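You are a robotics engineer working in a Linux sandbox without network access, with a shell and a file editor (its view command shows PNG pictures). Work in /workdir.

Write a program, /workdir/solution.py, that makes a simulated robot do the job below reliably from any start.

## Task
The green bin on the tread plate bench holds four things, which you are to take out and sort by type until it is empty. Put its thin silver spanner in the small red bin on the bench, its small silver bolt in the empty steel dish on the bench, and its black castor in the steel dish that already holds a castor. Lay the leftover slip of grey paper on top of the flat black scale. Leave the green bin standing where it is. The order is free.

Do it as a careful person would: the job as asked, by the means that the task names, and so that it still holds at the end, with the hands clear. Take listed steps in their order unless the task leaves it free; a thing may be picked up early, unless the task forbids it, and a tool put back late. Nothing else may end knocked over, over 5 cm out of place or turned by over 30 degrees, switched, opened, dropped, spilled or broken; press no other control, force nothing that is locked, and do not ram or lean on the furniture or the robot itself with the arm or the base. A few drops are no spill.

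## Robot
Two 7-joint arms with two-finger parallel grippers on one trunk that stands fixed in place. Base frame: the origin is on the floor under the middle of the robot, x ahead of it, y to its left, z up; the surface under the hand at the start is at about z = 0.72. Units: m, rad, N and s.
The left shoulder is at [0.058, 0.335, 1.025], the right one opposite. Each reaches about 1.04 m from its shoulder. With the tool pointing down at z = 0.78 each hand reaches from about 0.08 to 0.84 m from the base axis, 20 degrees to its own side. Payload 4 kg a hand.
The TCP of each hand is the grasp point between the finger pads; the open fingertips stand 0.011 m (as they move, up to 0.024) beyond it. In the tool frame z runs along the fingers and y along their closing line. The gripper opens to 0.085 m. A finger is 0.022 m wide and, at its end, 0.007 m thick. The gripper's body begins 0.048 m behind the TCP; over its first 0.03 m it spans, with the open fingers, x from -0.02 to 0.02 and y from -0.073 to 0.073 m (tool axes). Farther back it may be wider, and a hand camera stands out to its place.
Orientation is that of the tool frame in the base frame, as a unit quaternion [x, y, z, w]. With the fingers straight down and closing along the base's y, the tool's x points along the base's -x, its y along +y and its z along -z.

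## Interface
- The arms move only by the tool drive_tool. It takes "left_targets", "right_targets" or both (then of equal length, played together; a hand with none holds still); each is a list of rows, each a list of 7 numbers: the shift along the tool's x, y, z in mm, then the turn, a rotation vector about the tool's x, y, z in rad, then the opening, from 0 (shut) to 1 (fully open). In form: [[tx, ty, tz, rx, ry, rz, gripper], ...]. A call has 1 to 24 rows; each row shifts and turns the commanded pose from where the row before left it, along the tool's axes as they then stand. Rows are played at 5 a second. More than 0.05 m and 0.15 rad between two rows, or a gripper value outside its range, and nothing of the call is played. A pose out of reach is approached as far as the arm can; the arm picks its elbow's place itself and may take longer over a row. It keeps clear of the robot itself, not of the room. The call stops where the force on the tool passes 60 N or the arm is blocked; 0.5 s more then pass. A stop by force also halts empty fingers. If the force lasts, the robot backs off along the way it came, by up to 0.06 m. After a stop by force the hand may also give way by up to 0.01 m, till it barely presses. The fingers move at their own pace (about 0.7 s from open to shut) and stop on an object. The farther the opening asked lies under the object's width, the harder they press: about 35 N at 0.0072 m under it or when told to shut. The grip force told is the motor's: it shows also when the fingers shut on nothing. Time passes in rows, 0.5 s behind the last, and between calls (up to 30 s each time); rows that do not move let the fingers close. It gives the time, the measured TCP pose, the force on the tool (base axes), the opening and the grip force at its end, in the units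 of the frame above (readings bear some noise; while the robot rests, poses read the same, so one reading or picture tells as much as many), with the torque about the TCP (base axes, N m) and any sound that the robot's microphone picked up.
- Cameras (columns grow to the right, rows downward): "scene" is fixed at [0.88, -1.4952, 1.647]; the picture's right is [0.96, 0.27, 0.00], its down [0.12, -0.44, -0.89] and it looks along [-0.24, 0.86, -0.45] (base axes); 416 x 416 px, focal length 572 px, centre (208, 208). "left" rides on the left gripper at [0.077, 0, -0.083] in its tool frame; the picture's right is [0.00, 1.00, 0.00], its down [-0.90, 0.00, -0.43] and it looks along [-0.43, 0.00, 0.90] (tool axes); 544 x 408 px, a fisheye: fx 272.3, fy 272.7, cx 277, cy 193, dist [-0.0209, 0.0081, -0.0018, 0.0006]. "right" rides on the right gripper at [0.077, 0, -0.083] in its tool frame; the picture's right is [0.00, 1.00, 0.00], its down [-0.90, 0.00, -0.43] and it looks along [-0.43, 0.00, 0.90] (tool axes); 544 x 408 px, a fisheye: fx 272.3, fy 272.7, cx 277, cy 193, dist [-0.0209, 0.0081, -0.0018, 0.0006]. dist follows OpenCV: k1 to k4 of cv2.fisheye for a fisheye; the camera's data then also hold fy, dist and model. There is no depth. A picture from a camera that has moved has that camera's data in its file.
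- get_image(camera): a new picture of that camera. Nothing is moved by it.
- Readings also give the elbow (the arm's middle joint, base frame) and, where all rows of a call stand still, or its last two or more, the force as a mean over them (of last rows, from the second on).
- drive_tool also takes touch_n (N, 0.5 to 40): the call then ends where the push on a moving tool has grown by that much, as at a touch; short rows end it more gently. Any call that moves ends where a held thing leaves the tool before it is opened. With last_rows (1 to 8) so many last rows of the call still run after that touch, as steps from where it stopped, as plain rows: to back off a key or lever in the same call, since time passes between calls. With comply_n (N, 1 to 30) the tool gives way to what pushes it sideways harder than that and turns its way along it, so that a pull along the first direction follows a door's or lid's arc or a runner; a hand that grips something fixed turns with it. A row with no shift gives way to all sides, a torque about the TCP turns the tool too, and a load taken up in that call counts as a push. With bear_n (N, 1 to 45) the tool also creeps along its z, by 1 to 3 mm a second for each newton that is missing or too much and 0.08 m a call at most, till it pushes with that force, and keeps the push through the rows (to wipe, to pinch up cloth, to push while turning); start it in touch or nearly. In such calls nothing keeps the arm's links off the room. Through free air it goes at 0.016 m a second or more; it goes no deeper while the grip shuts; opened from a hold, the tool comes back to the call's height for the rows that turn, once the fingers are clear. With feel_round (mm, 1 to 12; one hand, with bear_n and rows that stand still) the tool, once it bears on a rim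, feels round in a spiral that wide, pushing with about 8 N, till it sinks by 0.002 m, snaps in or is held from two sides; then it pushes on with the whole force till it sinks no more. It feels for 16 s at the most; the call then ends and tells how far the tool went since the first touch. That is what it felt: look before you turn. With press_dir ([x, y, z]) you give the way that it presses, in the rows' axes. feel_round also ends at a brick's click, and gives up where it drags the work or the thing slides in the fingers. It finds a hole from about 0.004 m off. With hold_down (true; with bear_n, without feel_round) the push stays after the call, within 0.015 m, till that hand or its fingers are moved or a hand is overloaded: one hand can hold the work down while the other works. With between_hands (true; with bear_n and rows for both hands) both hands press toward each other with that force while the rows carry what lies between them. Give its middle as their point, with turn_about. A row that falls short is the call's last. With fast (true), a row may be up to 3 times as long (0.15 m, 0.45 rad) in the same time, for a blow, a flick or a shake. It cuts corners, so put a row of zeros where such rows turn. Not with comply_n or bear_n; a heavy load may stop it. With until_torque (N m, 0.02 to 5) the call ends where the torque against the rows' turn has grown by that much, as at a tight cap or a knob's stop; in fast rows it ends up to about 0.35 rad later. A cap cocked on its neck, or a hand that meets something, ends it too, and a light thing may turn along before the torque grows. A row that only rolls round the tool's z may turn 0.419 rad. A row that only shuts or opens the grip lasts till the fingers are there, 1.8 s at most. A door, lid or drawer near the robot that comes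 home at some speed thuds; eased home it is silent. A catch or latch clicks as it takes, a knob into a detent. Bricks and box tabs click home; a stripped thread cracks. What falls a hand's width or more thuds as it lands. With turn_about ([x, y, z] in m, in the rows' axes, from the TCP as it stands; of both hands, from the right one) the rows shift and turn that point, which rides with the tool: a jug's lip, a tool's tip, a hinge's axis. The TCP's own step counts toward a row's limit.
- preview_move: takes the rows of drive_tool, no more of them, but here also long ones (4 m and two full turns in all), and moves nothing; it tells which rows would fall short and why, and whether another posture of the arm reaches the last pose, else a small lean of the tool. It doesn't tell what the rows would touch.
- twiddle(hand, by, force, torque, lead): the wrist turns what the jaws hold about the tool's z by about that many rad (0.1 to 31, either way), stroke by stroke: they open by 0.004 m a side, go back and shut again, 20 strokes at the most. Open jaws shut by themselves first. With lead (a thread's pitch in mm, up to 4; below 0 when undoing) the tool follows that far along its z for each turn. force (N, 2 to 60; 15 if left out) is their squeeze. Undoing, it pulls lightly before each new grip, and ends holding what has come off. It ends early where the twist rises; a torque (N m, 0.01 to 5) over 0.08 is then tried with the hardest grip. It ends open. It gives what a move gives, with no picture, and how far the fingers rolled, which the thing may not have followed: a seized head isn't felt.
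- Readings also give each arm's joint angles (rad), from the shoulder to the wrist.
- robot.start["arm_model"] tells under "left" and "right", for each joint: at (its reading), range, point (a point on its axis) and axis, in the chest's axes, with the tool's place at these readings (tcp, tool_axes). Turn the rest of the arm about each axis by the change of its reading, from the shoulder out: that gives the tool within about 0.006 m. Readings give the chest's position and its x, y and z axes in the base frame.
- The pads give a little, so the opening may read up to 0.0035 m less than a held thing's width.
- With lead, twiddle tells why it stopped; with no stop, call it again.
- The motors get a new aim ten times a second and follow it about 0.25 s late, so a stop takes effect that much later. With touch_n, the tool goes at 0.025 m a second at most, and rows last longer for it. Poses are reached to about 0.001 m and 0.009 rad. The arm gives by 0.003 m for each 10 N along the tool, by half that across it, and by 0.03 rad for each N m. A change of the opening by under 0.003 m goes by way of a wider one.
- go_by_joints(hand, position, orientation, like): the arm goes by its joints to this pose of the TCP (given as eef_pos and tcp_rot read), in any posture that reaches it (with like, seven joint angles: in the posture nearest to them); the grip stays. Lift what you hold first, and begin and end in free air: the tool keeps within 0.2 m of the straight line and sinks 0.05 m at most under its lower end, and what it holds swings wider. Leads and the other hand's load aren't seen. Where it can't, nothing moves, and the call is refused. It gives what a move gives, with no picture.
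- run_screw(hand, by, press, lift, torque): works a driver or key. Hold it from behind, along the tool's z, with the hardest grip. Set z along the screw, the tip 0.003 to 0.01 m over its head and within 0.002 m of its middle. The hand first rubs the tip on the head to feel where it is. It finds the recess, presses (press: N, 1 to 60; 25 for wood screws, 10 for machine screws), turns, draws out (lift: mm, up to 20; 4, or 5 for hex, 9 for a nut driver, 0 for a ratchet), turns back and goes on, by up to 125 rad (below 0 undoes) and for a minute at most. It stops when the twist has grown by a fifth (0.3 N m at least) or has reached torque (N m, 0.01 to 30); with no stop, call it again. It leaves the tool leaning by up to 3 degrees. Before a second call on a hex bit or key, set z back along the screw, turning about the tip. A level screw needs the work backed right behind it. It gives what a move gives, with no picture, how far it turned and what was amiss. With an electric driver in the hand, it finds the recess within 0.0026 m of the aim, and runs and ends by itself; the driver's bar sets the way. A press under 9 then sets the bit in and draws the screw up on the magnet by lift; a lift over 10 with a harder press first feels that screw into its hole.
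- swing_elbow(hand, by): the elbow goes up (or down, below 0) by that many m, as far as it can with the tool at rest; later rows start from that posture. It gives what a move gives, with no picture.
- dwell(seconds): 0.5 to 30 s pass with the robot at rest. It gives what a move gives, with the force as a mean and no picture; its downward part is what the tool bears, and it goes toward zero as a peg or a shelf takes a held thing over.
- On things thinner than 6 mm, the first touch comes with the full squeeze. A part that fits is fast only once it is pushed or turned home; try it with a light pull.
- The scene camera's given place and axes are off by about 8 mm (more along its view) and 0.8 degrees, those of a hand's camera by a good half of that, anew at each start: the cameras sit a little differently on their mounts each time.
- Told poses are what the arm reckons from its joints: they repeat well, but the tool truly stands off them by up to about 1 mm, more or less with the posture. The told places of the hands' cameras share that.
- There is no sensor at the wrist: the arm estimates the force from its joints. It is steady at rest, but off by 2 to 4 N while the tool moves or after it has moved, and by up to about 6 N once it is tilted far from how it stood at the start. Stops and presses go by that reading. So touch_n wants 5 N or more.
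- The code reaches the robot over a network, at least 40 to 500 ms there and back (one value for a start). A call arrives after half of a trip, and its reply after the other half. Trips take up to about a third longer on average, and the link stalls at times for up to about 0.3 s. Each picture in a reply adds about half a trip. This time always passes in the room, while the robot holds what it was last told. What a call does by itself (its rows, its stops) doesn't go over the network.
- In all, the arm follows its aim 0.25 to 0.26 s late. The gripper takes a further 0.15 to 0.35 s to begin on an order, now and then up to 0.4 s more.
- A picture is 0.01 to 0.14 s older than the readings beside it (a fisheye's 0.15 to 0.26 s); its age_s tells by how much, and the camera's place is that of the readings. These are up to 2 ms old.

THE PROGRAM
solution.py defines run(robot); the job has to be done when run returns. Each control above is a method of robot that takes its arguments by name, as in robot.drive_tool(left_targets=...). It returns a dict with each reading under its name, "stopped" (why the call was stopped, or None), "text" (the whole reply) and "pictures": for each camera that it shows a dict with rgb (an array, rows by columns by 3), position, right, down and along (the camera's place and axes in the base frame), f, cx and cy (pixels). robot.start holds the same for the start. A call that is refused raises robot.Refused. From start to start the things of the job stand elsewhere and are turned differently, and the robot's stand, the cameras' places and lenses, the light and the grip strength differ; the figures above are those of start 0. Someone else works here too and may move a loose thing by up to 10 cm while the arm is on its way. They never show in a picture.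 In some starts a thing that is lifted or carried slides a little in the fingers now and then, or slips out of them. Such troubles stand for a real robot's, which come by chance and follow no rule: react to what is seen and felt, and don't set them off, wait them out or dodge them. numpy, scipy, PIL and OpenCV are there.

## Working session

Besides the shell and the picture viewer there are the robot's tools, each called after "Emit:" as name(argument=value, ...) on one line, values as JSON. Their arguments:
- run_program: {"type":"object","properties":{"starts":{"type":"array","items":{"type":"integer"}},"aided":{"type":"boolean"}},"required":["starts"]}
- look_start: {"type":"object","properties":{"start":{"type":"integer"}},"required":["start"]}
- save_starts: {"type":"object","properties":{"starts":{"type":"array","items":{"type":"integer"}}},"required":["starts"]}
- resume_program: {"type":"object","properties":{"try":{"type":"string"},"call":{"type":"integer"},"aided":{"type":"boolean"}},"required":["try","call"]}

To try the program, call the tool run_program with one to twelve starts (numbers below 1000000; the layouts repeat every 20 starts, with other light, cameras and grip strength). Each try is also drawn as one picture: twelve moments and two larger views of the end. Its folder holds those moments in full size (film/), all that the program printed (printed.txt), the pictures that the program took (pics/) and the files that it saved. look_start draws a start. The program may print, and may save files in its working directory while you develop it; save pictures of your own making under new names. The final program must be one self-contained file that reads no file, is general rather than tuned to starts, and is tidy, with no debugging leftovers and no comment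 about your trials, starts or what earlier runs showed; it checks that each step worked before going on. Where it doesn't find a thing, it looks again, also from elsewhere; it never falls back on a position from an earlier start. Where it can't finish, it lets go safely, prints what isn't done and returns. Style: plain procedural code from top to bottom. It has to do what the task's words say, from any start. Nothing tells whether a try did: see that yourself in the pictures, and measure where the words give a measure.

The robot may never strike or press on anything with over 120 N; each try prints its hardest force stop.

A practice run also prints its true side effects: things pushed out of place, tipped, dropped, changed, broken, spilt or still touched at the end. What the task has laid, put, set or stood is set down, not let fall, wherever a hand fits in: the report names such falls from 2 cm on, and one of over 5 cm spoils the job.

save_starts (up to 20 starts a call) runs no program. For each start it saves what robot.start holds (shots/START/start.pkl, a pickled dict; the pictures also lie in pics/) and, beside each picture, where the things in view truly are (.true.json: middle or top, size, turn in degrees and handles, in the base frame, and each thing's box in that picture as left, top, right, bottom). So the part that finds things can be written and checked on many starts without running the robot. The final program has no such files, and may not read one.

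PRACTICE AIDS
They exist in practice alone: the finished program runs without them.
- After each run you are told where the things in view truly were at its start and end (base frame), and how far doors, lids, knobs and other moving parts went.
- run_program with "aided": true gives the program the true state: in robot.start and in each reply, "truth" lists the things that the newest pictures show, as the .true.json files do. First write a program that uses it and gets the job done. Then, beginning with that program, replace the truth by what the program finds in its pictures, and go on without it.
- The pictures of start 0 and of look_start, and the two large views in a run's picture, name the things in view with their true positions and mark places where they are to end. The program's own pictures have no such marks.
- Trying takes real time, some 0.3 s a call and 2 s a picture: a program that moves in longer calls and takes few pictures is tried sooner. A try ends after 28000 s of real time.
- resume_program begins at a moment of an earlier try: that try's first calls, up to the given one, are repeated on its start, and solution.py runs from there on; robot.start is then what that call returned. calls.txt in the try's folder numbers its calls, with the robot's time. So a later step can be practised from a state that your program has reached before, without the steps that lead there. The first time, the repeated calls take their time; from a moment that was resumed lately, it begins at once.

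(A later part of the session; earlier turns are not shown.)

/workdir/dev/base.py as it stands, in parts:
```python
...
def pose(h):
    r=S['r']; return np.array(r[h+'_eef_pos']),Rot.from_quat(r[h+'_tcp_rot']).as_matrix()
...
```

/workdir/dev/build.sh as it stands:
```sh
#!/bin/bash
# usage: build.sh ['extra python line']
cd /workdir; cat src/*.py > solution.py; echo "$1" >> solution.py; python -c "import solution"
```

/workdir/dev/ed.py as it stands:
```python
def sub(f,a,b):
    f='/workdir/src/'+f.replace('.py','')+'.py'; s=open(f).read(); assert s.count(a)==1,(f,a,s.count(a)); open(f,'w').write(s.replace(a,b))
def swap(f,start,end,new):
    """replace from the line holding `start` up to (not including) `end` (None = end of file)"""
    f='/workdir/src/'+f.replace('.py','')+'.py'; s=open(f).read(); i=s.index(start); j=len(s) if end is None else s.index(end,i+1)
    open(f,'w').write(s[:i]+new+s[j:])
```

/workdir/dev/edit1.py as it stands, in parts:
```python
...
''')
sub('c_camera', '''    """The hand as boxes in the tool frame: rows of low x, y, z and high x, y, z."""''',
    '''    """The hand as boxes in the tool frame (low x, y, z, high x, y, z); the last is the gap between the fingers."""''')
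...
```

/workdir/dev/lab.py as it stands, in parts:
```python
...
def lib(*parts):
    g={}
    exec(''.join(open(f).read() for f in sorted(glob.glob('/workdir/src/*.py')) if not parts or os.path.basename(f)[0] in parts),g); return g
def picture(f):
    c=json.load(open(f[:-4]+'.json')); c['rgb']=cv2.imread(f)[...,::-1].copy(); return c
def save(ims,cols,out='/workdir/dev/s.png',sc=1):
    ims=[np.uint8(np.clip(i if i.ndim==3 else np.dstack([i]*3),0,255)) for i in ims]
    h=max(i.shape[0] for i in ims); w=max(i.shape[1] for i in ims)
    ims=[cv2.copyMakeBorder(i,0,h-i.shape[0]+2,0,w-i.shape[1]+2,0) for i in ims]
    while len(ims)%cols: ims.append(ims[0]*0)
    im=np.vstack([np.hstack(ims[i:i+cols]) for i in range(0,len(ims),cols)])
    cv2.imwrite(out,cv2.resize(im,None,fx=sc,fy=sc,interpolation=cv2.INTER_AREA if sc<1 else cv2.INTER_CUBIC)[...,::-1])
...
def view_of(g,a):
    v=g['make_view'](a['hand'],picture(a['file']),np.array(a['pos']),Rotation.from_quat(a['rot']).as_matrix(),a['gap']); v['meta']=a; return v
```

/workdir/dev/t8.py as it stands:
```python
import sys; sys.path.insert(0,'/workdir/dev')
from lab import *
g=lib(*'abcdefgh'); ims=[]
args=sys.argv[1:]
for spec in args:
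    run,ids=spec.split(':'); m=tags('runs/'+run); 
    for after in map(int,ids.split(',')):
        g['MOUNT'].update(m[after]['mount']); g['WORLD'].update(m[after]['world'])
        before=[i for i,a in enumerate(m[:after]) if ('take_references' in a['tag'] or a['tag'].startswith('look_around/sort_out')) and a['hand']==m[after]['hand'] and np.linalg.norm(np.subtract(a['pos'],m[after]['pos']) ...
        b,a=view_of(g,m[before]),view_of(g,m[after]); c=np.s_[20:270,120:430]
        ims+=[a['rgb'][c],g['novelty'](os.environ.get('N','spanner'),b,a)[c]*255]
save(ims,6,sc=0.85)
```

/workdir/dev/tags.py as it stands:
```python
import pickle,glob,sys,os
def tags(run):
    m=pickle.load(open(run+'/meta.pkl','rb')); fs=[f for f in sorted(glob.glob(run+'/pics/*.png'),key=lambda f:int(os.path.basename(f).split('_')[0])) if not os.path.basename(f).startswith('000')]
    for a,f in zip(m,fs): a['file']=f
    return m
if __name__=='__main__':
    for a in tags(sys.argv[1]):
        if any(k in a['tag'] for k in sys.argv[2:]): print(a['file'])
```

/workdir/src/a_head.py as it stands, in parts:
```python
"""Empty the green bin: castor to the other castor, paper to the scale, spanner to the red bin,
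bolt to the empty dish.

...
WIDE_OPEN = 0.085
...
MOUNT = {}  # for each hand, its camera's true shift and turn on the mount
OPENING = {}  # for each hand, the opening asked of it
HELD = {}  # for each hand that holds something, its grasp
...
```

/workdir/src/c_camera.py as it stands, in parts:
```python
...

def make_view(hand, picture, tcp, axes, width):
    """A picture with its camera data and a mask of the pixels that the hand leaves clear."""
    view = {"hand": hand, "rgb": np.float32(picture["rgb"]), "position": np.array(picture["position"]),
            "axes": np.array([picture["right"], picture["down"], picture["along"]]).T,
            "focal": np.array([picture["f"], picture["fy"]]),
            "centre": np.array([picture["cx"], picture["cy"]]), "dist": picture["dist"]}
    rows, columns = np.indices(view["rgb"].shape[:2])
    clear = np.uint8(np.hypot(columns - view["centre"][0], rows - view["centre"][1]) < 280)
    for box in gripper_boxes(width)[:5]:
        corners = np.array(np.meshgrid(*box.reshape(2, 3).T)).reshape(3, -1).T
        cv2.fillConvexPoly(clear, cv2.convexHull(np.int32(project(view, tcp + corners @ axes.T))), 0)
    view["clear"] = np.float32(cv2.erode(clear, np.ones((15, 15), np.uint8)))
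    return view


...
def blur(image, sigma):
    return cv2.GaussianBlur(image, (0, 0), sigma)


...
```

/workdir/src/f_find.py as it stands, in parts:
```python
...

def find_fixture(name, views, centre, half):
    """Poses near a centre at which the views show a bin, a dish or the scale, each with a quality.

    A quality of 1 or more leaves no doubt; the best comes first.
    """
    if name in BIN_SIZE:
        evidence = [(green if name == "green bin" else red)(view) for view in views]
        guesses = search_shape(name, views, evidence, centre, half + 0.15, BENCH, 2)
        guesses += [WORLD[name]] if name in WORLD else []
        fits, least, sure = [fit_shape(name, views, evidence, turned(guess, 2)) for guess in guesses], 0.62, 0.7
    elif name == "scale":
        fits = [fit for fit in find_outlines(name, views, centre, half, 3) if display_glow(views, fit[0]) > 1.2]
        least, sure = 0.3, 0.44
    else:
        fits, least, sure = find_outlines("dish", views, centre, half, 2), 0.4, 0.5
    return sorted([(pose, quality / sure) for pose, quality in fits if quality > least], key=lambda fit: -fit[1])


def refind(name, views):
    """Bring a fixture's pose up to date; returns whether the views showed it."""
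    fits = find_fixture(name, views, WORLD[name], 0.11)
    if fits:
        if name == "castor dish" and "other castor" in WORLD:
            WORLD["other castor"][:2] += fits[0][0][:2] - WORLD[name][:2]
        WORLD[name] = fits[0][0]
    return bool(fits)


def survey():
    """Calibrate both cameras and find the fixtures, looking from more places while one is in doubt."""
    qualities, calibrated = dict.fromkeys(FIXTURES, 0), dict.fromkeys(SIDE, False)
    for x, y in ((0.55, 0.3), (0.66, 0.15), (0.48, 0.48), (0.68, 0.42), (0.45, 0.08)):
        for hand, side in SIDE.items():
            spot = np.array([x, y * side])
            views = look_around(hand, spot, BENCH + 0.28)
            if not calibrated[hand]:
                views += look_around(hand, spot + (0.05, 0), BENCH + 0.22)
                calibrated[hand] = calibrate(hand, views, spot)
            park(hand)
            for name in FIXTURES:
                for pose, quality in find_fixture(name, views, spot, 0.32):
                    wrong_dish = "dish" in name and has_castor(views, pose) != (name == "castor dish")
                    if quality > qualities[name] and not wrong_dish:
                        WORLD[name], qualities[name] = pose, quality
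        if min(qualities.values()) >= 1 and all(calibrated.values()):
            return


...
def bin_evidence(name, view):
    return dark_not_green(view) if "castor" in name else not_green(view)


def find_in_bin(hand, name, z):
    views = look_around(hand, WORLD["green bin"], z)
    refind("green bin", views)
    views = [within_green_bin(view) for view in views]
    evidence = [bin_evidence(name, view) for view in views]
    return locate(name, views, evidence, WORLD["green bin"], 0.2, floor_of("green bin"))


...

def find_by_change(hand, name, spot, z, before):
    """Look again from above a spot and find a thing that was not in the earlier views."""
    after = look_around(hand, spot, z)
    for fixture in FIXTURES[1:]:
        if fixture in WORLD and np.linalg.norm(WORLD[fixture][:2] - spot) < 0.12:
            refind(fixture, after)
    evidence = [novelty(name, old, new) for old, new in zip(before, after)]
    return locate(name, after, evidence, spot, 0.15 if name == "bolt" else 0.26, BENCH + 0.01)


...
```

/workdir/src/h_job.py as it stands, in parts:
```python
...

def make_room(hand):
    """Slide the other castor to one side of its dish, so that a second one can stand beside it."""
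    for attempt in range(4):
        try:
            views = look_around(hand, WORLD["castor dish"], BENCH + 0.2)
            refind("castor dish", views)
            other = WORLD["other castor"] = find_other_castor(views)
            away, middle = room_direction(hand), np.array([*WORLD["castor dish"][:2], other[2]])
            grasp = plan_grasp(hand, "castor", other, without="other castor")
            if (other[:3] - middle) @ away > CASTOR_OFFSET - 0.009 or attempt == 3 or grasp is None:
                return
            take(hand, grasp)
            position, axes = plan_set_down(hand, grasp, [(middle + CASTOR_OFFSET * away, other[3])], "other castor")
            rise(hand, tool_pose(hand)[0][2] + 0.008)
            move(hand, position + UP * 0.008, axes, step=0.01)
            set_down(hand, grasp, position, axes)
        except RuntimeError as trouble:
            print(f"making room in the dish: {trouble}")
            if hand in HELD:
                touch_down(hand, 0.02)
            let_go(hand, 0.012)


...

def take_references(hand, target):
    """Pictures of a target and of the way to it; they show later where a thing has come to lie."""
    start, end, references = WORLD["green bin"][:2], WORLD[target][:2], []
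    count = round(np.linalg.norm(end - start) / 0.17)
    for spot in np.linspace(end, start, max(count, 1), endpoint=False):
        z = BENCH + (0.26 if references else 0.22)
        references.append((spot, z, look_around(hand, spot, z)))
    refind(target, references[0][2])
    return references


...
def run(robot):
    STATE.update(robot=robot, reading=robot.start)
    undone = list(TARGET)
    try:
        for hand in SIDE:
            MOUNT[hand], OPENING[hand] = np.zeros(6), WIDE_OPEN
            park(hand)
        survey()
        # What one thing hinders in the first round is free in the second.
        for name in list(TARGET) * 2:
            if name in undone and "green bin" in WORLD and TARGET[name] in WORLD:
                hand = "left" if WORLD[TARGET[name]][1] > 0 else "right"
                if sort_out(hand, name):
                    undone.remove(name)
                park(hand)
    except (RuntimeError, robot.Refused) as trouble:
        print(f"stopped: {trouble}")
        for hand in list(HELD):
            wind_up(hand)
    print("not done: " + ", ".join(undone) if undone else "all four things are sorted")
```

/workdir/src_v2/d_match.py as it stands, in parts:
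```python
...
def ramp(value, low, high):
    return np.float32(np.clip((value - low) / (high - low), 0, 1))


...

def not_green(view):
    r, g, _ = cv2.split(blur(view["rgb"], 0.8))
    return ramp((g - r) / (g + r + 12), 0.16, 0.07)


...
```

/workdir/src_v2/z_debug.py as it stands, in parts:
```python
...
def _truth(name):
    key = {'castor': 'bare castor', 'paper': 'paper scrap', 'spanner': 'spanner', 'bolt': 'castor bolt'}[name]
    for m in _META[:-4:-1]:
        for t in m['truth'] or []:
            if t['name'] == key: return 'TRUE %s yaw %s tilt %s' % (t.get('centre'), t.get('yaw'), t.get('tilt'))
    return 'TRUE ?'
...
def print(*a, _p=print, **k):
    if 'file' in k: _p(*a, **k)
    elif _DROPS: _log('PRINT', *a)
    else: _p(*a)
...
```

View /workdir/dev/s.png

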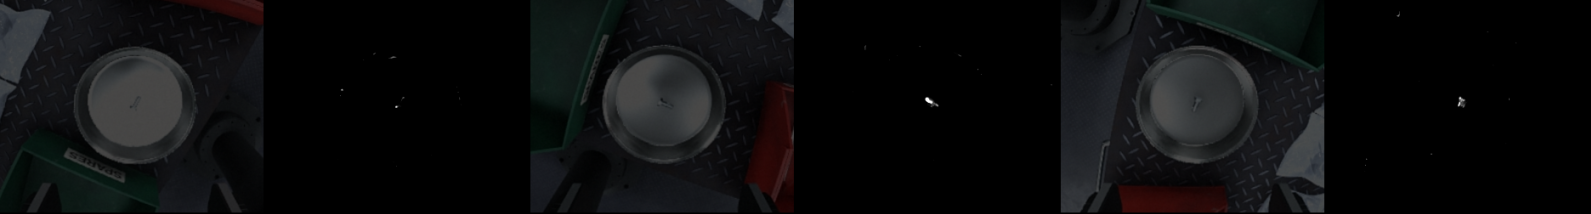

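```bash
cd /workdir && cat dev/lab.py dev/show.py
```

```text
import sys,json,pickle,glob,os,numpy as np,cv2
sys.path.insert(0,'/workdir/dev')
from tags import tags
def lib(*parts):
    g={}
    exec(''.join(open(f).read() for f in sorted(glob.glob('/workdir/src/*.py')) if not parts or os.path.basename(f)[0] in parts),g); return g
def picture(f):
    c=json.load(open(f[:-4]+'.json')); c['rgb']=cv2.imread(f)[...,::-1].copy(); return c
def save(ims,cols,out='/workdir/dev/s.png',sc=1):
    ims=[np.uint8(np.clip(i if i.ndim==3 else np.dstack([i]*3),0,255)) for i in ims]
    h=max(i.shape[0] for i in ims); w=max(i.shape[1] for i in ims)
    ims=[cv2.copyMakeBorder(i,0,h-i.shape[0]+2,0,w-i.shape[1]+2,0) for i in ims]
    while len(ims)%cols: ims.append(ims[0]*0)
    im=np.vstack([np.hstack(ims[i:i+cols]) for i in range(0,len(ims),cols)])
    cv2.imwrite(out,cv2.resize(im,None,fx=sc,fy=sc,interpolation=cv2.INTER_AREA if sc<1 else cv2.INTER_CUBIC)[...,::-1])
STARTS=(1,2,3,4,5,6,7,9,10,11,17,19)
from scipy.spatial.transform import Rotation
def view_of(g,a):
    v=g['make_view'](a['hand'],picture(a['file']),np.array(a['pos']),Rotation.from_quat(a['rot']).as_matrix(),a['gap']); v['meta']=a; return v
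import sys; sys.path.insert(0,'/workdir/dev')
from lab import *
m=tags(sys.argv[1]); ids=[int(a) for a in sys.argv[4:]]
ims=[]
for i in ids:
    im=cv2.imread(m[i]['file'])[...,::-1].copy(); cv2.putText(im,str(i),(5,25),0,0.9,(255,255,0),2); ims.append(im)
save(ims,int(sys.argv[2]),sc=float(sys.argv[3]))
```

```bash
cd /workdir && cat > dev/t11.py <<'EOF'
# picture + bin evidence: t11.py name run ids
import sys; sys.path.insert(0,'/workdir/dev')
from lab import *
g=lib(*'abcdefgh'); name=sys.argv[1]; m=tags('runs/'+sys.argv[2]); ims=[];ev=[]
for i in map(int,sys.argv[3:]):
    g['MOUNT'].update(m[i]['mount']); g['WORLD'].update(m[min(i+3,len(m)-1)]['world'])
    v=g['within_green_bin'](view_of(g,m[i])); e=g['bin_evidence'](name,v)
    if name=='bolt': e=g['small_blobs'](e)
    ims.append(v['rgb']*255/np.percentile(v['rgb'],99)); ev.append(np.dstack([e*255*v['clear'],e*255*v['clear'],v['clear']*90]))
save(ims+ev,len(ims),sc=0.8)
EOF
python dev/t11.py bolt 013_start35 73 74 75
```

```text
(no output)
```

View /workdir/dev/s.png

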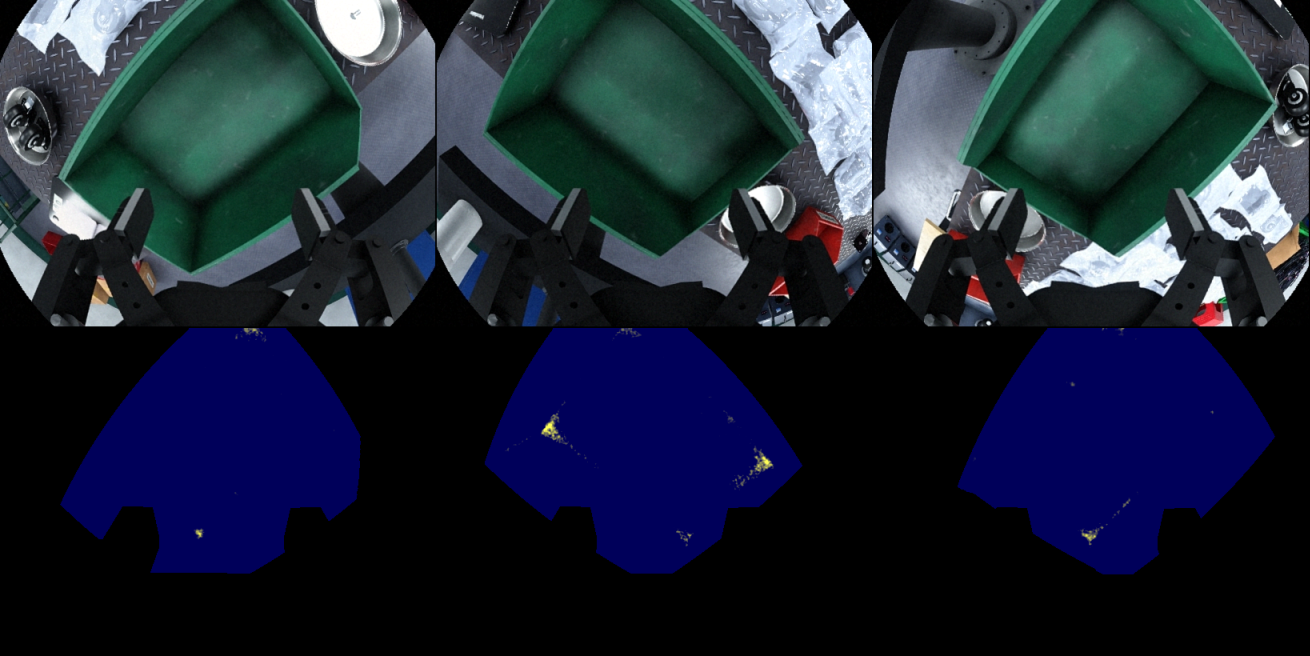

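```bash
cd /workdir && python - <<'EOF'
import sys; sys.path.insert(0,'/workdir/dev')
from lab import *
g=lib(*'abcdefgh')
for run,i in (('013_start35',74),('013_start35',67)):
    m=tags('runs/'+run); g['MOUNT'].update(m[i]['mount']); g['WORLD'].update(m[i+3]['world'])
    v=view_of(g,m[i]); im=g['blur'](v['rgb'],.8)
    for p in ([.465,.258,.724],[.644,-.016,.724],[.535,.024,.729],[.55,.15,.724],[.463,.15,.724]):
        c,r=np.int32(g['project'](v,np.array(p))); print(run,i,p,im[r,c].round(),im[r-2:r+3,c-2:c+3].mean((0,1)).round())
EOF
```

```text
013_start35 74 [0.465, 0.258, 0.724] [1. 2. 2.] [1. 2. 2.]
013_start35 74 [0.644, -0.016, 0.724] [0. 2. 1.] [1. 2. 2.]
013_start35 74 [0.535, 0.024, 0.729] [10. 20. 18.] [11. 21. 18.]
013_start35 74 [0.55, 0.15, 0.724] [12. 24. 20.] [12. 24. 20.]
013_start35 74 [0.463, 0.15, 0.724] [2. 6. 4.] [2. 6. 4.]
013_start35 67 [0.465, 0.258, 0.724] [1. 3. 2.] [1. 3. 2.]
013_start35 67 [0.644, -0.016, 0.724] [1. 2. 2.] [1. 2. 2.]
013_start35 67 [0.535, 0.024, 0.729] [43. 47. 49.] [32. 36. 38.]
013_start35 67 [0.55, 0.15, 0.724] [11. 23. 19.] [11. 22. 19.]
013_start35 67 [0.463, 0.15, 0.724] [1. 4. 3.] [1. 5. 4.]
```

```bash
cd /workdir && python - <<'EOF'
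import sys; sys.path.insert(0,'/workdir/dev')
from lab import *
import glob
for run in sorted(glob.glob('runs/013*')):
    m=tags(run); out=[]
    for i in (0,3,6,9,12,13,24,25,29,46,47,len(m)-5,len(m)-3,len(m)-1):
        im=cv2.imread(m[i]['file']).mean(2); out.append('%3d/%3d'%(np.median(im[50:250,150:400]),np.percentile(im,99.7)))
    print(run[-2:],' '.join(out))
EOF
grep -H "fit castor <12,13,14>" runs/013*/log.txt | sed -E 's/runs.013_start//; s/.log.txt.*\], / /' | tr '\n' ' '
```

```text
20  75/254  77/255  82/247  93/254  81/242  85/255  55/249  64/254  83/246  79/247  79/249  64/254  79/242  87/246
27  85/254  74/250  94/255  94/255  85/244  82/240  62/240  66/254  98/251  94/252  77/245  64/233  91/255  89/252
28  81/255  66/230 100/255 104/254  80/241  86/253  53/251  62/243  84/250  81/240  82/248  66/251  92/255  93/253
30  75/254  85/255  82/255  94/255  87/253  79/255  56/255  55/255  83/245  81/248  85/253  56/245  85/255  88/253
31  66/249  71/255  94/255  83/255  77/249  78/255  49/241  56/242  75/231  72/235  87/252  62/249  93/255  95/254
32  93/255  77/253 106/255  95/255  89/237  96/255  62/255  67/255  88/231  97/255  98/255  73/255 114/255 125/255
33  80/255  86/255  90/253 100/233  88/255 100/255  69/255  79/255  96/255  79/230  82/254  61/246  88/255  93/238
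34  78/255  73/255  88/253 105/255  93/255  94/255  68/255  71/255  90/254  85/253  80/255  58/237  97/255  94/250
35  84/249  81/245  26/ 78  26/ 77 101/249  90/230  69/255  73/241 111/255  24/ 75  20/ 72  13/ 71  22/ 78  26/ 78
36  80/250  72/233  99/253 137/255  95/255  87/247  59/251  63/236  92/253  85/241  89/250  68/245  91/254  87/248
38  74/255  72/255  89/235 109/255  81/247  82/255  54/253  58/253  73/224 102/255  82/254  67/239  81/255 111/255
39  96/254  99/254 125/252 173/255 107/251  97/252  71/245  89/255 104/249  92/255  97/255  77/255  98/255  96/238
20 0.3759) 27 0.434) 28 0.3928) 30 0.3996) 31 0.4822) 32 0.4172) 33 0.3934) 34 0.4063) 35 0.4045) 36 0.3874) 38 0.4076) 39 0.3334) 
```

Emit:
save_starts(starts=[500,501,502,503,504,505,506,507,508,509,510,511,512,513,514,515,516,517,518,519])

```text
shots/500: start.pkl, pics/000_scene.true.json, pics/000_right.true.json, pics/000_left.true.json
shots/501: start.pkl, pics/000_scene.true.json, pics/000_right.true.json, pics/000_left.true.json
shots/502: start.pkl, pics/000_scene.true.json, pics/000_right.true.json, pics/000_left.true.json
shots/503: start.pkl, pics/000_scene.true.json, pics/000_right.true.json, pics/000_left.true.json
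shots/504: start.pkl, pics/000_scene.true.json, pics/000_right.true.json, pics/000_left.true.json
shots/505: start.pkl, pics/000_scene.true.json, pics/000_right.true.json, pics/000_left.true.json
shots/506: start.pkl, pics/000_scene.true.json, pics/000_right.true.json, pics/000_left.true.json
shots/507: start.pkl, pics/000_scene.true.json, pics/000_right.true.json, pics/000_left.true.json
shots/508: start.pkl, pics/000_scene.true.json, pics/000_right.true.json, pics/000_left.true.json
shots/509: start.pkl, pics/000_scene.true.json, pics/000_right.true.json, pics/000_left.true.json
shots/510: start.pkl, pics/000_scene.true.json, pics/000_right.true.json, pics/000_left.true.json
shots/511: start.pkl, pics/000_scene.true.json, pics/000_right.true.json, pics/000_left.true.json
shots/512: start.pkl, pics/000_scene.true.json, pics/000_right.true.json, pics/000_left.true.json
shots/513: start.pkl, pics/000_scene.true.json, pics/000_right.true.json, pics/000_left.true.json
shots/514: start.pkl, pics/000_scene.true.json, pics/000_right.true.json, pics/000_left.true.json
shots/515: start.pkl, pics/000_scene.true.json, pics/000_right.true.json, pics/000_left.true.json
shots/516: start.pkl, pics/000_scene.true.json, pics/000_right.true.json, pics/000_left.true.json
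shots/517: start.pkl, pics/000_scene.true.json, pics/000_right.true.json, pics/000_left.true.json
shots/518: start.pkl, pics/000_scene.true.json, pics/000_right.true.json, pics/000_left.true.json
shots/519: start.pkl, pics/000_scene.true.json, pics/000_right.true.json, pics/000_left.true.json
```

Emit:
save_starts(starts=[520,521,522,523,524,525,526,527,528,529,530,531,532,533,534,535,536,537,538,539])

```text
shots/520: start.pkl, pics/000_scene.true.json, pics/000_right.true.json, pics/000_left.true.json
shots/521: start.pkl, pics/000_scene.true.json, pics/000_right.true.json, pics/000_left.true.json
shots/522: start.pkl, pics/000_scene.true.json, pics/000_right.true.json, pics/000_left.true.json
shots/523: start.pkl, pics/000_scene.true.json, pics/000_right.true.json, pics/000_left.true.json
shots/524: start.pkl, pics/000_scene.true.json, pics/000_right.true.json, pics/000_left.true.json
shots/525: start.pkl, pics/000_scene.true.json, pics/000_right.true.json, pics/000_left.true.json
shots/526: start.pkl, pics/000_scene.true.json, pics/000_right.true.json, pics/000_left.true.json
shots/527: start.pkl, pics/000_scene.true.json, pics/000_right.true.json, pics/000_left.true.json
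shots/528: start.pkl, pics/000_scene.true.json, pics/000_right.true.json, pics/000_left.true.json
shots/529: start.pkl, pics/000_scene.true.json, pics/000_right.true.json, pics/000_left.true.json
shots/530: start.pkl, pics/000_scene.true.json, pics/000_right.true.json, pics/000_left.true.json
shots/531: start.pkl, pics/000_scene.true.json, pics/000_right.true.json, pics/000_left.true.json
shots/532: start.pkl, pics/000_scene.true.json, pics/000_right.true.json, pics/000_left.true.json
shots/533: start.pkl, pics/000_scene.true.json, pics/000_right.true.json, pics/000_left.true.json
shots/534: start.pkl, pics/000_scene.true.json, pics/000_right.true.json, pics/000_left.true.json
shots/535: start.pkl, pics/000_scene.true.json, pics/000_right.true.json, pics/000_left.true.json
shots/536: start.pkl, pics/000_scene.true.json, pics/000_right.true.json, pics/000_left.true.json
shots/537: start.pkl, pics/000_scene.true.json, pics/000_right.true.json, pics/000_left.true.json
shots/538: start.pkl, pics/000_scene.true.json, pics/000_right.true.json, pics/000_left.true.json
shots/539: start.pkl, pics/000_scene.true.json, pics/000_right.true.json, pics/000_left.true.json
```

Emit:
save_starts(starts=[540,541,542,543,544,545,546,547,548,549,550,551,552,553,554,555,556,557,558,559])

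```text
shots/540: start.pkl, pics/000_scene.true.json, pics/000_right.true.json, pics/000_left.true.json
shots/541: start.pkl, pics/000_scene.true.json, pics/000_right.true.json, pics/000_left.true.json
shots/542: start.pkl, pics/000_scene.true.json, pics/000_right.true.json, pics/000_left.true.json
shots/543: start.pkl, pics/000_scene.true.json, pics/000_right.true.json, pics/000_left.true.json
shots/544: start.pkl, pics/000_scene.true.json, pics/000_right.true.json, pics/000_left.true.json
shots/545: start.pkl, pics/000_scene.true.json, pics/000_right.true.json, pics/000_left.true.json
shots/546: start.pkl, pics/000_scene.true.json, pics/000_right.true.json, pics/000_left.true.json
shots/547: start.pkl, pics/000_scene.true.json, pics/000_right.true.json, pics/000_left.true.json
shots/548: start.pkl, pics/000_scene.true.json, pics/000_right.true.json, pics/000_left.true.json
shots/549: start.pkl, pics/000_scene.true.json, pics/000_right.true.json, pics/000_left.true.json
shots/550: start.pkl, pics/000_scene.true.json, pics/000_right.true.json, pics/000_left.true.json
shots/551: start.pkl, pics/000_scene.true.json, pics/000_right.true.json, pics/000_left.true.json
shots/552: start.pkl, pics/000_scene.true.json, pics/000_right.true.json, pics/000_left.true.json
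shots/553: start.pkl, pics/000_scene.true.json, pics/000_right.true.json, pics/000_left.true.json
shots/554: start.pkl, pics/000_scene.true.json, pics/000_right.true.json, pics/000_left.true.json
shots/555: start.pkl, pics/000_scene.true.json, pics/000_right.true.json, pics/000_left.true.json
shots/556: start.pkl, pics/000_scene.true.json, pics/000_right.true.json, pics/000_left.true.json
shots/557: start.pkl, pics/000_scene.true.json, pics/000_right.true.json, pics/000_left.true.json
shots/558: start.pkl, pics/000_scene.true.json, pics/000_right.true.json, pics/000_left.true.json
shots/559: start.pkl, pics/000_scene.true.json, pics/000_right.true.json, pics/000_left.true.json
```

Emit:
save_starts(starts=[560,561,562,563,564,565,566,567,568,569,570,571,572,573,574,575,576,577,578,579])

```text
shots/560: start.pkl, pics/000_scene.true.json, pics/000_right.true.json, pics/000_left.true.json
shots/561: start.pkl, pics/000_scene.true.json, pics/000_right.true.json, pics/000_left.true.json
shots/562: start.pkl, pics/000_scene.true.json, pics/000_right.true.json, pics/000_left.true.json
shots/563: start.pkl, pics/000_scene.true.json, pics/000_right.true.json, pics/000_left.true.json
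shots/564: start.pkl, pics/000_scene.true.json, pics/000_right.true.json, pics/000_left.true.json
shots/565: start.pkl, pics/000_scene.true.json, pics/000_right.true.json, pics/000_left.true.json
shots/566: start.pkl, pics/000_scene.true.json, pics/000_right.true.json, pics/000_left.true.json
shots/567: start.pkl, pics/000_scene.true.json, pics/000_right.true.json, pics/000_left.true.json
shots/568: start.pkl, pics/000_scene.true.json, pics/000_right.true.json, pics/000_left.true.json
shots/569: start.pkl, pics/000_scene.true.json, pics/000_right.true.json, pics/000_left.true.json
shots/570: start.pkl, pics/000_scene.true.json, pics/000_right.true.json, pics/000_left.true.json
shots/571: start.pkl, pics/000_scene.true.json, pics/000_right.true.json, pics/000_left.true.json
shots/572: start.pkl, pics/000_scene.true.json, pics/000_right.true.json, pics/000_left.true.json
shots/573: start.pkl, pics/000_scene.true.json, pics/000_right.true.json, pics/000_left.true.json
shots/574: start.pkl, pics/000_scene.true.json, pics/000_right.true.json, pics/000_left.true.json
shots/575: start.pkl, pics/000_scene.true.json, pics/000_right.true.json, pics/000_left.true.json
shots/576: start.pkl, pics/000_scene.true.json, pics/000_right.true.json, pics/000_left.true.json
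shots/577: start.pkl, pics/000_scene.true.json, pics/000_right.true.json, pics/000_left.true.json
shots/578: start.pkl, pics/000_scene.true.json, pics/000_right.true.json, pics/000_left.true.json
shots/579: start.pkl, pics/000_scene.true.json, pics/000_right.true.json, pics/000_left.true.json
```

```bash
cd /workdir; cat > dev/camstats.py <<'EOF'
import glob,cv2,numpy as np
rows=[]
for d in sorted(glob.glob('shots/*'),key=lambda s:int(s.split('/')[1])):
    for h in ('left','right'):
        im=np.float32(cv2.imread(f'{d}/pics/000_{h}.png')[...,::-1]); g=im.mean(2); c=im[30:280,120:430]; gc=g[30:280,120:430]
        top=np.percentile(g,99.7); sat=np.mean(gc>0.96*top)
        hp=gc-cv2.GaussianBlur(gc,(0,0),1); lp=cv2.GaussianBlur(gc,(0,0),1)-cv2.GaussianBlur(gc,(0,0),3)
        f=im[370:400,230:320]; noise=(f-cv2.GaussianBlur(f,(0,0),2)).std()
        grey=c[(c.max(2)-c.min(2))<0.35*c.max(2)]; m=np.median(grey/(grey.mean(1,keepdims=True)+1),axis=0)
        rows.append((d.split('/')[1]+h[0],np.median(gc),top,sat,hp.std()/lp.std(),noise,m[0]/m[1],m[2]/m[1]))
names=['med','top','sat','sharp','noise','r/g','b/g']
for k,n in enumerate(names):
    s=sorted(rows,key=lambda r:r[k+1]); print(n,' '.join(f'{r[0]}:{r[k+1]:.3g}' for r in s[:7]),'| med %.3g |'%s[len(s)//2][k+1],' '.join(f'{r[0]}:{r[k+1]:.3g}' for r in s[-7:]))
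EOF
python dev/camstats.py
```

```text
med 559l:44.7 562l:61.3 500l:62 545l:63.3 546l:64.3 539l:64.7 513l:68.3 | med 92 | 543r:118 553r:119 556r:120 506r:122 566r:124 574r:127 531r:131
top 559l:161 503r:200 542r:205 500l:211 530r:213 545r:214 565l:215 | med 249 | 562r:255 564l:255 566r:255 569l:255 574l:255 576r:255 579l:255
sat 507l:7.74e-05 567l:0.00031 11l:0.000387 527l:0.000787 547l:0.000916 546l:0.00186 1l:0.00187 | med 0.0137 | 562r:0.0775 543l:0.0831 579l:0.0899 574r:0.0928 14r:0.106 550r:0.108 537r:0.128
sharp 517r:0.377 502r:0.403 521r:0.41 560r:0.416 506r:0.417 574r:0.42 542l:0.422 | med 0.597 | 6l:0.793 573l:0.8 531l:0.803 520l:0.833 551l:0.846 569l:0.871 532l:0.88
noise 540l:0.619 516r:0.627 521r:0.636 504r:0.641 575l:0.658 550l:0.659 546r:0.678 | med 7.03 | 548l:20.7 501r:21.6 556r:21.7 525r:22 13r:22 522r:23.2 563r:23.4
r/g 6r:0.864 538l:0.87 501r:0.89 553r:0.898 500r:0.904 574r:0.909 570l:0.911 | med 0.968 | 514l:1.04 530l:1.05 564l:1.05 565l:1.06 545l:1.08 525r:1.08 559r:1.12
b/g 559r:0.983 525r:0.986 19r:1 18l:1 514l:1.01 4r:1.01 541l:1.02 | med 1.09 | 500r:1.17 551r:1.17 554l:1.17 538l:1.17 501r:1.17 573l:1.18 6r:1.18
```

```bash
cd /workdir && ls runs/013_start35/pics | head -4; python - <<'EOF'
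import sys; sys.path.insert(0,'/workdir/dev')
from lab import *
ims=[]
for f in ['runs/013_start35/pics/000_right.png']+[f'shots/{s[:-1]}/pics/000_{"left" if s[-1]=="l" else "right"}.png' for s in '559l 559r 525r 538l 501r 537r 517r 532l 550r 574r 531r'.split()]:
    im=cv2.imread(f)
    if im is None: print('no',f); continue
    im=im[...,::-1].copy(); cv2.putText(im,f.split('/')[1][-3:],(5,25),0,0.9,(255,255,0),2); ims.append(im)
save(ims,4,sc=0.65)
EOF
```

```text
000_left.json
000_left.png
000_right.json
000_right.png
```

View /workdir/dev/s.png

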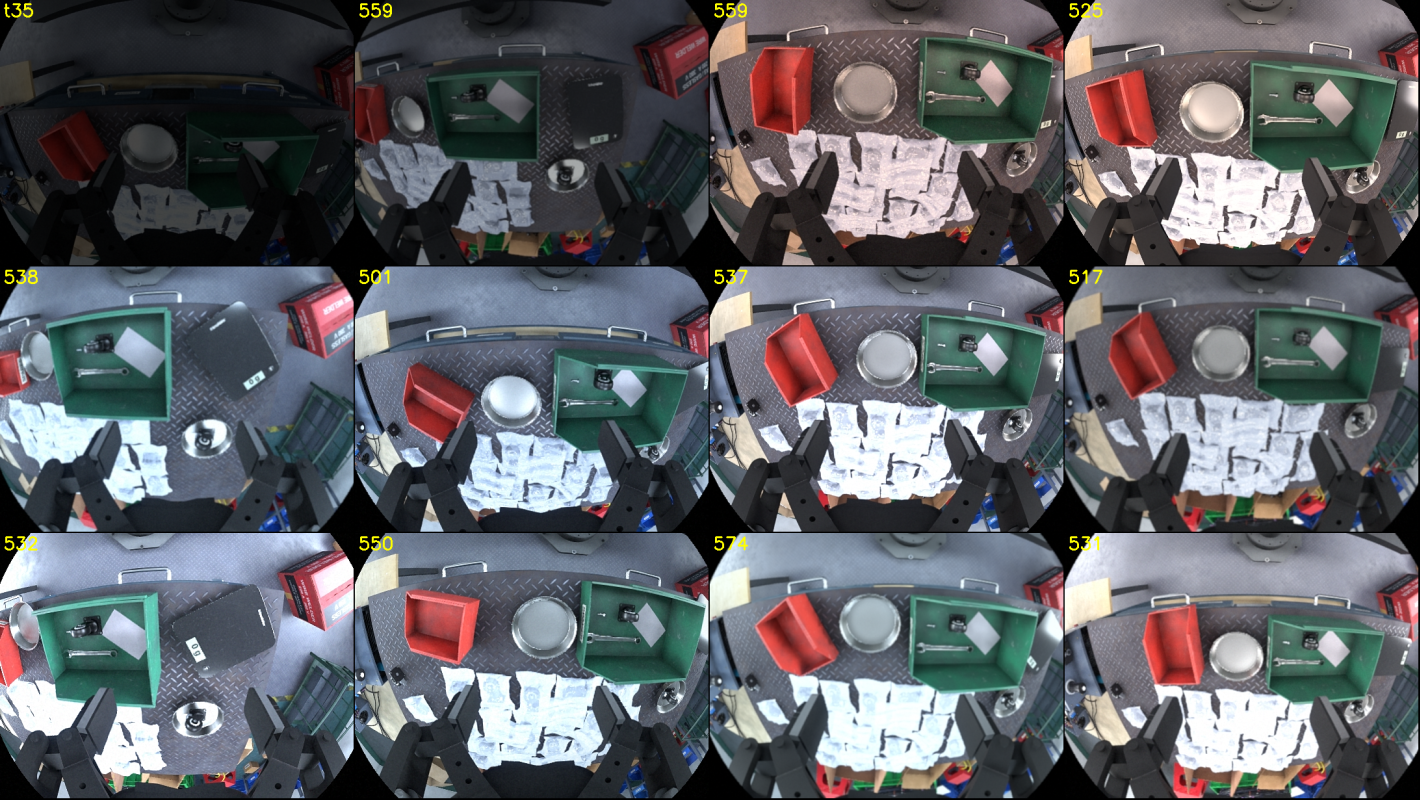

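```bash
cd /workdir && python - <<'EOF'
import sys; sys.path.insert(0, 'dev')
from ed import sub, swap
sub('a_head', '''OPENING = {}''', '''GAIN = {}  # for each hand, what evens out its camera's exposure and colour cast
OPENING = {}''')
sub('c_camera', '''def make_view(hand, picture, tcp, axes, width):
    """A picture with its camera data and a mask of the pixels that the hand leaves clear."""
    view = {"hand": hand, "rgb": np.float32(picture["rgb"]), "position": np.array(picture["position"]),
''', '''def balance(picture):
    """The channel gains that make a camera's greys neutral and its highlights white."""
    rgb = np.float32(picture["rgb"])
    greys = rgb[np.ptp(rgb, axis=2) < 0.35 * rgb.max(2)]
    tint = np.median(greys / greys.mean(1, keepdims=True), axis=0)
    return np.float32(np.maximum(1, 240 / np.percentile(rgb.mean(2), 99.7)) * tint.max() / tint)


def make_view(hand, picture, tcp, axes, width):
    """A picture with its camera data and a mask of the pixels that the hand leaves clear."""
    view = {"hand": hand, "rgb": np.minimum(picture["rgb"] * GAIN[hand], 255), "position": np.array(picture["position"]),
''')
sub('h_job', '''            MOUNT[hand], OPENING[hand] = np.zeros(6), WIDE_OPEN
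''', '''            MOUNT[hand], OPENING[hand] = np.zeros(6), WIDE_OPEN
            GAIN[hand] = balance(robot.start["pictures"][hand])
''')
sub('d_match', '''def not_green(view):
    r, g, _ = cv2.split(blur(view["rgb"], 0.8))
    return ramp((g - r) / (g + r + 12), 0.16, 0.07)
''', '''def not_green(view, doubt=0):
    """What is not green; with some doubt (in grey levels), deep shadows do not count."""
    r, g, _ = cv2.split(blur(view["rgb"], 0.8))
    return ramp((g - r + doubt) / (g + r + 12), 0.16, 0.07)
''')
sub('f_find', 'else not_green(view)', 'else not_green(view, doubt=4)')
s=open('dev/lab.py').read()
s=s.replace("def view_of(g,a):\n", "def view_of(g,a):\n    if 'GAIN' in g: g['GAIN'][a['hand']]=g['balance'](picture(os.path.dirname(a['file'])+'/000_%s.png'%a['hand']))\n")
s=s.replace("glob.glob('/workdir/src/*.py')", "glob.glob('/workdir/'+os.environ.get('SRC','src')+'/*.py')")
open('dev/lab.py','w').write(s)
EOF
cat > dev/regress.py <<'EOF'
# offline replay of the finding steps of whole runs: regress.py run...
import sys,time; sys.path.insert(0,'/workdir/dev')
from lab import *
cv2.setNumThreads(1)
g=lib(*'abcdefgh'); KEY={'castor':'bare castor','paper':'paper scrap','spanner':'spanner','bolt':'castor bolt'}
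def err(name,pose,ms):
    tr=[t for a in ms for t in a['truth'] or [] if t['name']==KEY[name]]
    return '%.0f'%(1000*np.linalg.norm(pose[:2]-tr[0]['centre'][:2])) if tr else '?'
for run in sys.argv[1:]:
    m=tags(run); out=[run[-3:]]; g['MOUNT'].update(m[12]['mount']); W=m[12]['world']; g['WORLD'].clear()
    for name,i in (('green bin',0),('scale',0),('castor dish',0),('red bin',6),('empty dish',6)):
        f=g['find_fixture'](name,[view_of(g,a) for a in m[i:i+6]],np.array(m[i]['pos'][:2]),0.32)
        f=[q for p,q in f if np.linalg.norm(p[:2]-W[name][:2])<.01]
        out.append('%s %.2f'%(name[:3],f[0] if f else 0))
    i=12; k=-1; names=list(KEY); prev=''
    while i<len(m):
        tag=m[i]['tag']; g['WORLD'].clear(); g['WORLD'].update({a:b.copy() for a,b in m[min(i+3,len(m)-1)]['world'].items()})
        if not tag.startswith('look_around'): i+=1; prev=tag; continue
        A=[view_of(g,a) for a in m[i:i+3]]; g['look_around']=lambda *a: A
        if 'take_references' in tag and 'take_references' not in prev: k+=1; out.append('|'+names[k][:3]); nb=0
        elif 'make_room' in tag and i==12:
            ev=[g['dark'](v) for v in A]; gu=g['search_shape']('castor',A,ev,g['WORLD']['castor dish'],.07,.734,1)[0]
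            out.append('other %.2f'%g['fit_shape']('castor',A,ev,g['turned'](gu,8))[1])
        elif 'find_in_bin' in tag and nb<3:
            r=g['find_in_bin'](m[i]['hand'],names[k],0); nb+=1; out.append('b%.2f%s/%s'%(r[0],'' if r[1]==names[k] else '*',err(names[k],r[2],m[i:i+3])))
        elif 'find_by_change' in tag and nb<4:
            b=[j for j,a in enumerate(m[:i]) if 'take_references' in a['tag'] and a['hand']==m[i]['hand'] and np.linalg.norm(np.subtract(a['pos'],m[i]['pos']))<0.005 and abs(np.dot(a['rot'],m[i]['rot']))>0.999][-1]
            r=g['find_by_change'](m[i]['hand'],names[k],np.array(m[i]['pos'][:2]),0,[view_of(g,a) for a in m[b:b+3]]); nb+=1
            out.append('c%.2f%s/%s'%(r[0],'' if r[1]==names[k] else '*',err(names[k],r[2],m[i:i+3])))
        prev=tag; i+=3
    print(' '.join(out),flush=True)
EOF
dev/build.sh; mkdir -p /tmp/old && rm -rf src_old && cp -r src src_old && sed -i 's/^    return np.float32(np.maximum(1, 240.*/    return np.ones(3, np.float32)/' src_old/c_camera.py && sed -i 's/doubt=4/doubt=0/' src_old/f_find.py
export OMP_NUM_THREADS=1; (SRC=src_old python dev/regress.py runs/013* > /tmp/old.txt 2>&1 &) ; time python dev/regress.py runs/013* > /tmp/new.txt 2>&1; sleep 5; paste -d'\n' /tmp/old.txt /tmp/new.txt
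```

```text
t20 gre 1.24 sca 1.44 cas 1.45 red 1.15 emp 1.52 other 0.38 |cas b0.53/1 c0.40/1 |pap b0.71/1 c0.53/2 |spa b0.72/2 c0.72/3 |bol b0.66/1 c0.53/1
t20 gre 1.26 sca 1.44 cas 1.45 red 1.16 emp 1.52 other 0.37 |cas b0.57/1 c0.40/1 |pap b0.80/1 c0.50/8 |spa b0.74/2 c0.72/3 |bol b0.70/1 c0.48/2
t27 gre 1.26 sca 1.23 cas 1.30 red 1.19 emp 1.34 other 0.43 |cas b0.51/1 c0.37/2 |pap b0.74/1 c0.49/2 |spa b0.66/1 c0.74/0 |bol b0.64/2 c0.65/1
t27 gre 1.25 sca 1.23 cas 1.30 red 1.17 emp 1.34 other 0.42 |cas b0.49/1 c0.36/2 |pap b0.79/1 c0.48/7 |spa b0.68/2 c0.73/0 |bol b0.65/2 c0.62/2
Traceback (most recent call last):
Traceback (most recent call last):
  File "/workdir/dev/regress.py", line 27, in <module>
  File "/workdir/dev/regress.py", line 27, in <module>
    b=[j for j,a in enumerate(m[:i]) if 'take_references' in a['tag'] and a['hand']==m[i]['hand'] and np.linalg.norm(np.subtract(a['pos'],m[i]['pos']))<0.005 and abs(np.dot(a['rot'],m[i]['rot']))>0.999][-1]
IndexError: list index out of range
IndexError: list index out of range
real	2m1.204s
user	1m58.199s
sys	0m1.068s
```

```bash
cd /workdir && python - <<'EOF'
import sys; sys.path.insert(0,'/workdir/dev')
from lab import *
import glob
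for run in sorted(glob.glob('runs/013*')):
  m=tags(run)
  for i,v in enumerate(m):
    if 'find_by_change' in v['tag']:
        c=[(np.linalg.norm(np.subtract(a['pos'],v['pos']))+1-abs(np.dot(a['rot'],v['rot'])),j) for j,a in enumerate(m[:i]) if 'take_references' in a['tag'] and a['hand']==v['hand']]
        d,j=min(c)
        if d>0.002: print(run,i,j,v['pos'],m[j]['pos'],v['rot'],m[j]['rot'])
EOF
```

```text
runs/013_start20 29 18 [0.7497, 0.37, 0.9393] [0.7502, 0.3711, 0.9417] [0.749, -0.663, -0.001, 0.003] [0.747, -0.665, 0.001, -0.001]
runs/013_start30 70 63 [0.5208, -0.221, 0.9386] [0.5207, -0.2212, 0.9406] [0.807, -0.59, -0.001, -0.002] [0.808, -0.589, 0.001, 0.0]
runs/013_start33 29 18 [0.7496, 0.369, 0.9393] [0.7499, 0.3697, 0.9416] [0.749, -0.662, -0.001, -0.001] [0.747, -0.665, -0.003, 0.0]
runs/013_start35 100 63 [0.5415, -0.128, 0.9421] [0.5426, -0.1281, 0.9393] [0.853, -0.522, 0.0, -0.002] [0.853, -0.523, 0.0, 0.001]
runs/013_start35 110 64 [0.5414, -0.1286, 0.94] [0.5432, -0.1288, 0.941] [0.979, 0.202, 0.001, 0.003] [0.98, 0.2, 0.0, 0.0]
runs/013_start35 118 63 [0.5433, -0.1282, 0.9421] [0.5426, -0.1281, 0.9393] [0.854, -0.52, 0.002, 0.002] [0.853, -0.523, 0.0, 0.001]
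runs/013_start36 31 20 [0.7484, 0.2683, 0.9397] [0.7498, 0.2697, 0.9384] [0.764, 0.645, 0.002, 0.003] [0.763, 0.646, -0.001, -0.001]
runs/013_start38 44 33 [0.5042, 0.3845, 0.94] [0.5048, 0.3843, 0.941] [0.998, 0.057, 0.001, 0.002] [0.998, 0.055, -0.001, -0.001]
runs/013_start39 31 20 [0.6989, 0.3707, 0.9387] [0.6995, 0.3701, 0.9406] [0.711, 0.703, -0.001, 0.001] [0.712, 0.702, 0.003, 0.001]
runs/013_start39 43 32 [0.4854, 0.4451, 0.9395] [0.4875, 0.445, 0.9401] [0.81, -0.586, -0.002, -0.003] [0.813, -0.582, -0.002, -0.001]
runs/013_start39 44 33 [0.4871, 0.4455, 0.9388] [0.4856, 0.446, 0.9399] [0.992, 0.124, -0.002, 0.004] [0.992, 0.126, 0.0, 0.001]
runs/013_start39 77 67 [0.4859, -0.1611, 0.9407] [0.485, -0.1603, 0.9384] [0.85, -0.526, 0.001, 0.001] [0.851, -0.525, 0.001, 0.002]
runs/013_start39 78 68 [0.4851, -0.1603, 0.9388] [0.4847, -0.1605, 0.9402] [0.981, 0.192, -0.001, 0.001] [0.981, 0.192, 0.001, -0.001]
```

```bash
cd /workdir && sed -i 's/>0.999\]/>0.995]/' dev/regress.py dev/t10.py dev/t8.py; export OMP_NUM_THREADS=1; R="runs/013_start28 runs/013_start30 runs/013_start31 runs/013_start32 runs/013_start33 runs/013_start34 runs/013_start35 runs/013_start36 runs/013_start38 runs/013_start39"; (SRC=src_old python dev/regress.py $R > /tmp/old.txt 2>&1 &) ; time python dev/regress.py $R > /tmp/new.txt 2>&1; sleep 8; paste -d'\n' /tmp/old.txt /tmp/new.txt
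```

```text
t28 gre 1.26 sca 1.44 cas 1.24 red 1.18 emp 1.48 other 0.39 |cas b0.52/1 c0.39/2 |pap b0.84/2 c0.53/1 |spa b0.71/2 b0.69/1 c0.74/2 |bol b0.63/1 c0.55/1
t28 gre 1.26 sca 1.45 cas 1.24 red 1.20 emp 1.47 other 0.39 |cas b0.51/1 c0.37/2 |pap b0.82/2 c0.51/1 |spa b0.71/1 b0.69/1 c0.74/2 |bol b0.64/1 c0.46/1
t30 gre 1.16 sca 1.43 cas 1.38 red 1.13 emp 1.55 other 0.40 |cas b0.58/0 c0.43/2 |pap b0.78/1 c0.49/1 |spa b0.73/1 c0.71/0 |bol b0.55/1 c0.58/1
t30 gre 1.15 sca 1.42 cas 1.38 red 1.14 emp 1.55 other 0.39 |cas b0.52/0 c0.39/3 |pap b0.78/1 c0.49/1 |spa b0.74/2 c0.71/1 |bol b0.68/0 c0.41/2
t31 gre 1.23 sca 1.27 cas 1.44 red 1.16 emp 1.51 other 0.48 |cas b0.59/1 c0.40/2 |pap b0.87/1 c0.53/2 |spa b0.73/1 b0.75/1 c0.69/2 |bol b0.60/1 c0.52/2
t31 gre 1.23 sca 1.28 cas 1.44 red 1.20 emp 1.51 other 0.47 |cas b0.55/1 c0.39/2 |pap b0.86/2 c0.52/2 |spa b0.73/1 b0.73/1 c0.71/2 |bol b0.64/1 c0.40/3
t32 gre 1.21 sca 1.14 cas 1.48 red 1.17 emp 1.55 other 0.42 |cas b0.55/1 c0.30/21 |pap b0.79/2 c0.52/8 |spa b0.62/2 c0.73/1 |bol b0.61/1 c0.33/3
t32 gre 1.19 sca 1.14 cas 1.47 red 1.15 emp 1.55 other 0.40 |cas b0.50/1 c0.30/21 |pap b0.80/1 c0.52/8 |spa b0.70/2 c0.73/1 |bol b0.66/1 c0.33/3
t33 gre 1.28 sca 1.43 cas 1.30 red 1.15 emp 1.49 other 0.39 |cas b0.55/0 c0.38/1 |pap b0.83/1 c0.52/8 |spa b0.64/3 b0.59/3 b0.67/2 c0.76/3 |bol b0.59/1 c0.51/1
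t33 gre 1.27 sca 1.43 cas 1.30 red 1.17 emp 1.49 other 0.39 |cas b0.50/0 c0.37/1 |pap b0.84/1 c0.51/7 |spa b0.69/3 b0.65/3 b0.70/2 c0.76/2 |bol b0.65/1 c0.44/1
t34 gre 1.23 sca 1.34 cas 1.42 red 1.03 emp 1.60 other 0.41 |cas b0.57/1 c0.38/1 |pap b0.85/1 c0.51/9 |spa b0.71/2 c0.70/2 |bol b0.64/2 c0.41/3
t34 gre 1.24 sca 1.33 cas 1.42 red 1.08 emp 1.60 other 0.38 |cas b0.49/1 c0.38/1 |pap b0.82/2 c0.50/9 |spa b0.69/3 c0.73/1 |bol b0.66/1 c0.35/3
t35 gre 1.26 sca 1.39 cas 1.35 red 1.19 emp 1.50 other 0.40 |cas b0.55/0 c0.29/18 |pap b0.85/0 c0.52/1 |spa b0.74/1 c0.77/1 |bol b0.65/0 c0.16/2 b0.36/395 c0.28/2
t35 gre 1.27 sca 1.39 cas 1.34 red 1.19 emp 1.54 other 0.39 |cas b0.55/1 c0.28/18 |pap b0.82/0 c0.52/1 |spa b0.72/1 c0.75/0 |bol b0.63/0 c0.39/2 b0.01/300 c0.37/2
t36 gre 1.26 sca 1.16 cas 1.36 red 1.20 emp 1.44 other 0.39 |cas b0.51/0 c0.33/22 |pap b0.75/1 c0.54/2 |spa b0.71/2 b0.71/2 c0.71/1 |bol b0.65/1 c0.64/1
t36 gre 1.26 sca 1.16 cas 1.36 red 1.19 emp 1.43 other 0.37 |cas b0.49/0 c0.33/22 |pap b0.79/1 c0.51/7 |spa b0.68/2 b0.67/2 c0.71/1 |bol b0.66/1 c0.61/1
t38 gre 1.21 sca 1.29 cas 1.22 red 1.14 emp 1.52 other 0.41 |cas b0.57/1 c0.43/1 |pap b0.77/0 c0.49/1 |spa b0.68/4 b0.65/3 c0.72/3 |bol b0.67/2 c0.44/3
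t38 gre 1.20 sca 1.29 cas 1.22 red 1.15 emp 1.52 other 0.41 |cas b0.55/1 c0.43/0 |pap b0.82/1 c0.49/1 |spa b0.71/4 b0.69/3 c0.72/3 |bol b0.70/2 c0.34/2
t39 gre 1.24 sca 1.33 cas 1.20 red 1.21 emp 1.44 other 0.33 |cas b0.46/1 c0.42/2 |pap b0.80/0 c0.49/1 |spa b0.60/1 b0.59/0 c0.73/0 |bol b0.63/1 c0.47/1
t39 gre 1.26 sca 1.32 cas 1.19 red 1.21 emp 1.44 other 0.31 |cas b0.47/1 c0.40/2 |pap b0.74/0 c0.47/1 |spa b0.66/1 b0.67/1 c0.73/0 |bol b0.66/1 c0.46/2
real	7m22.712s
user	7m14.651s
sys	0m3.033s
```

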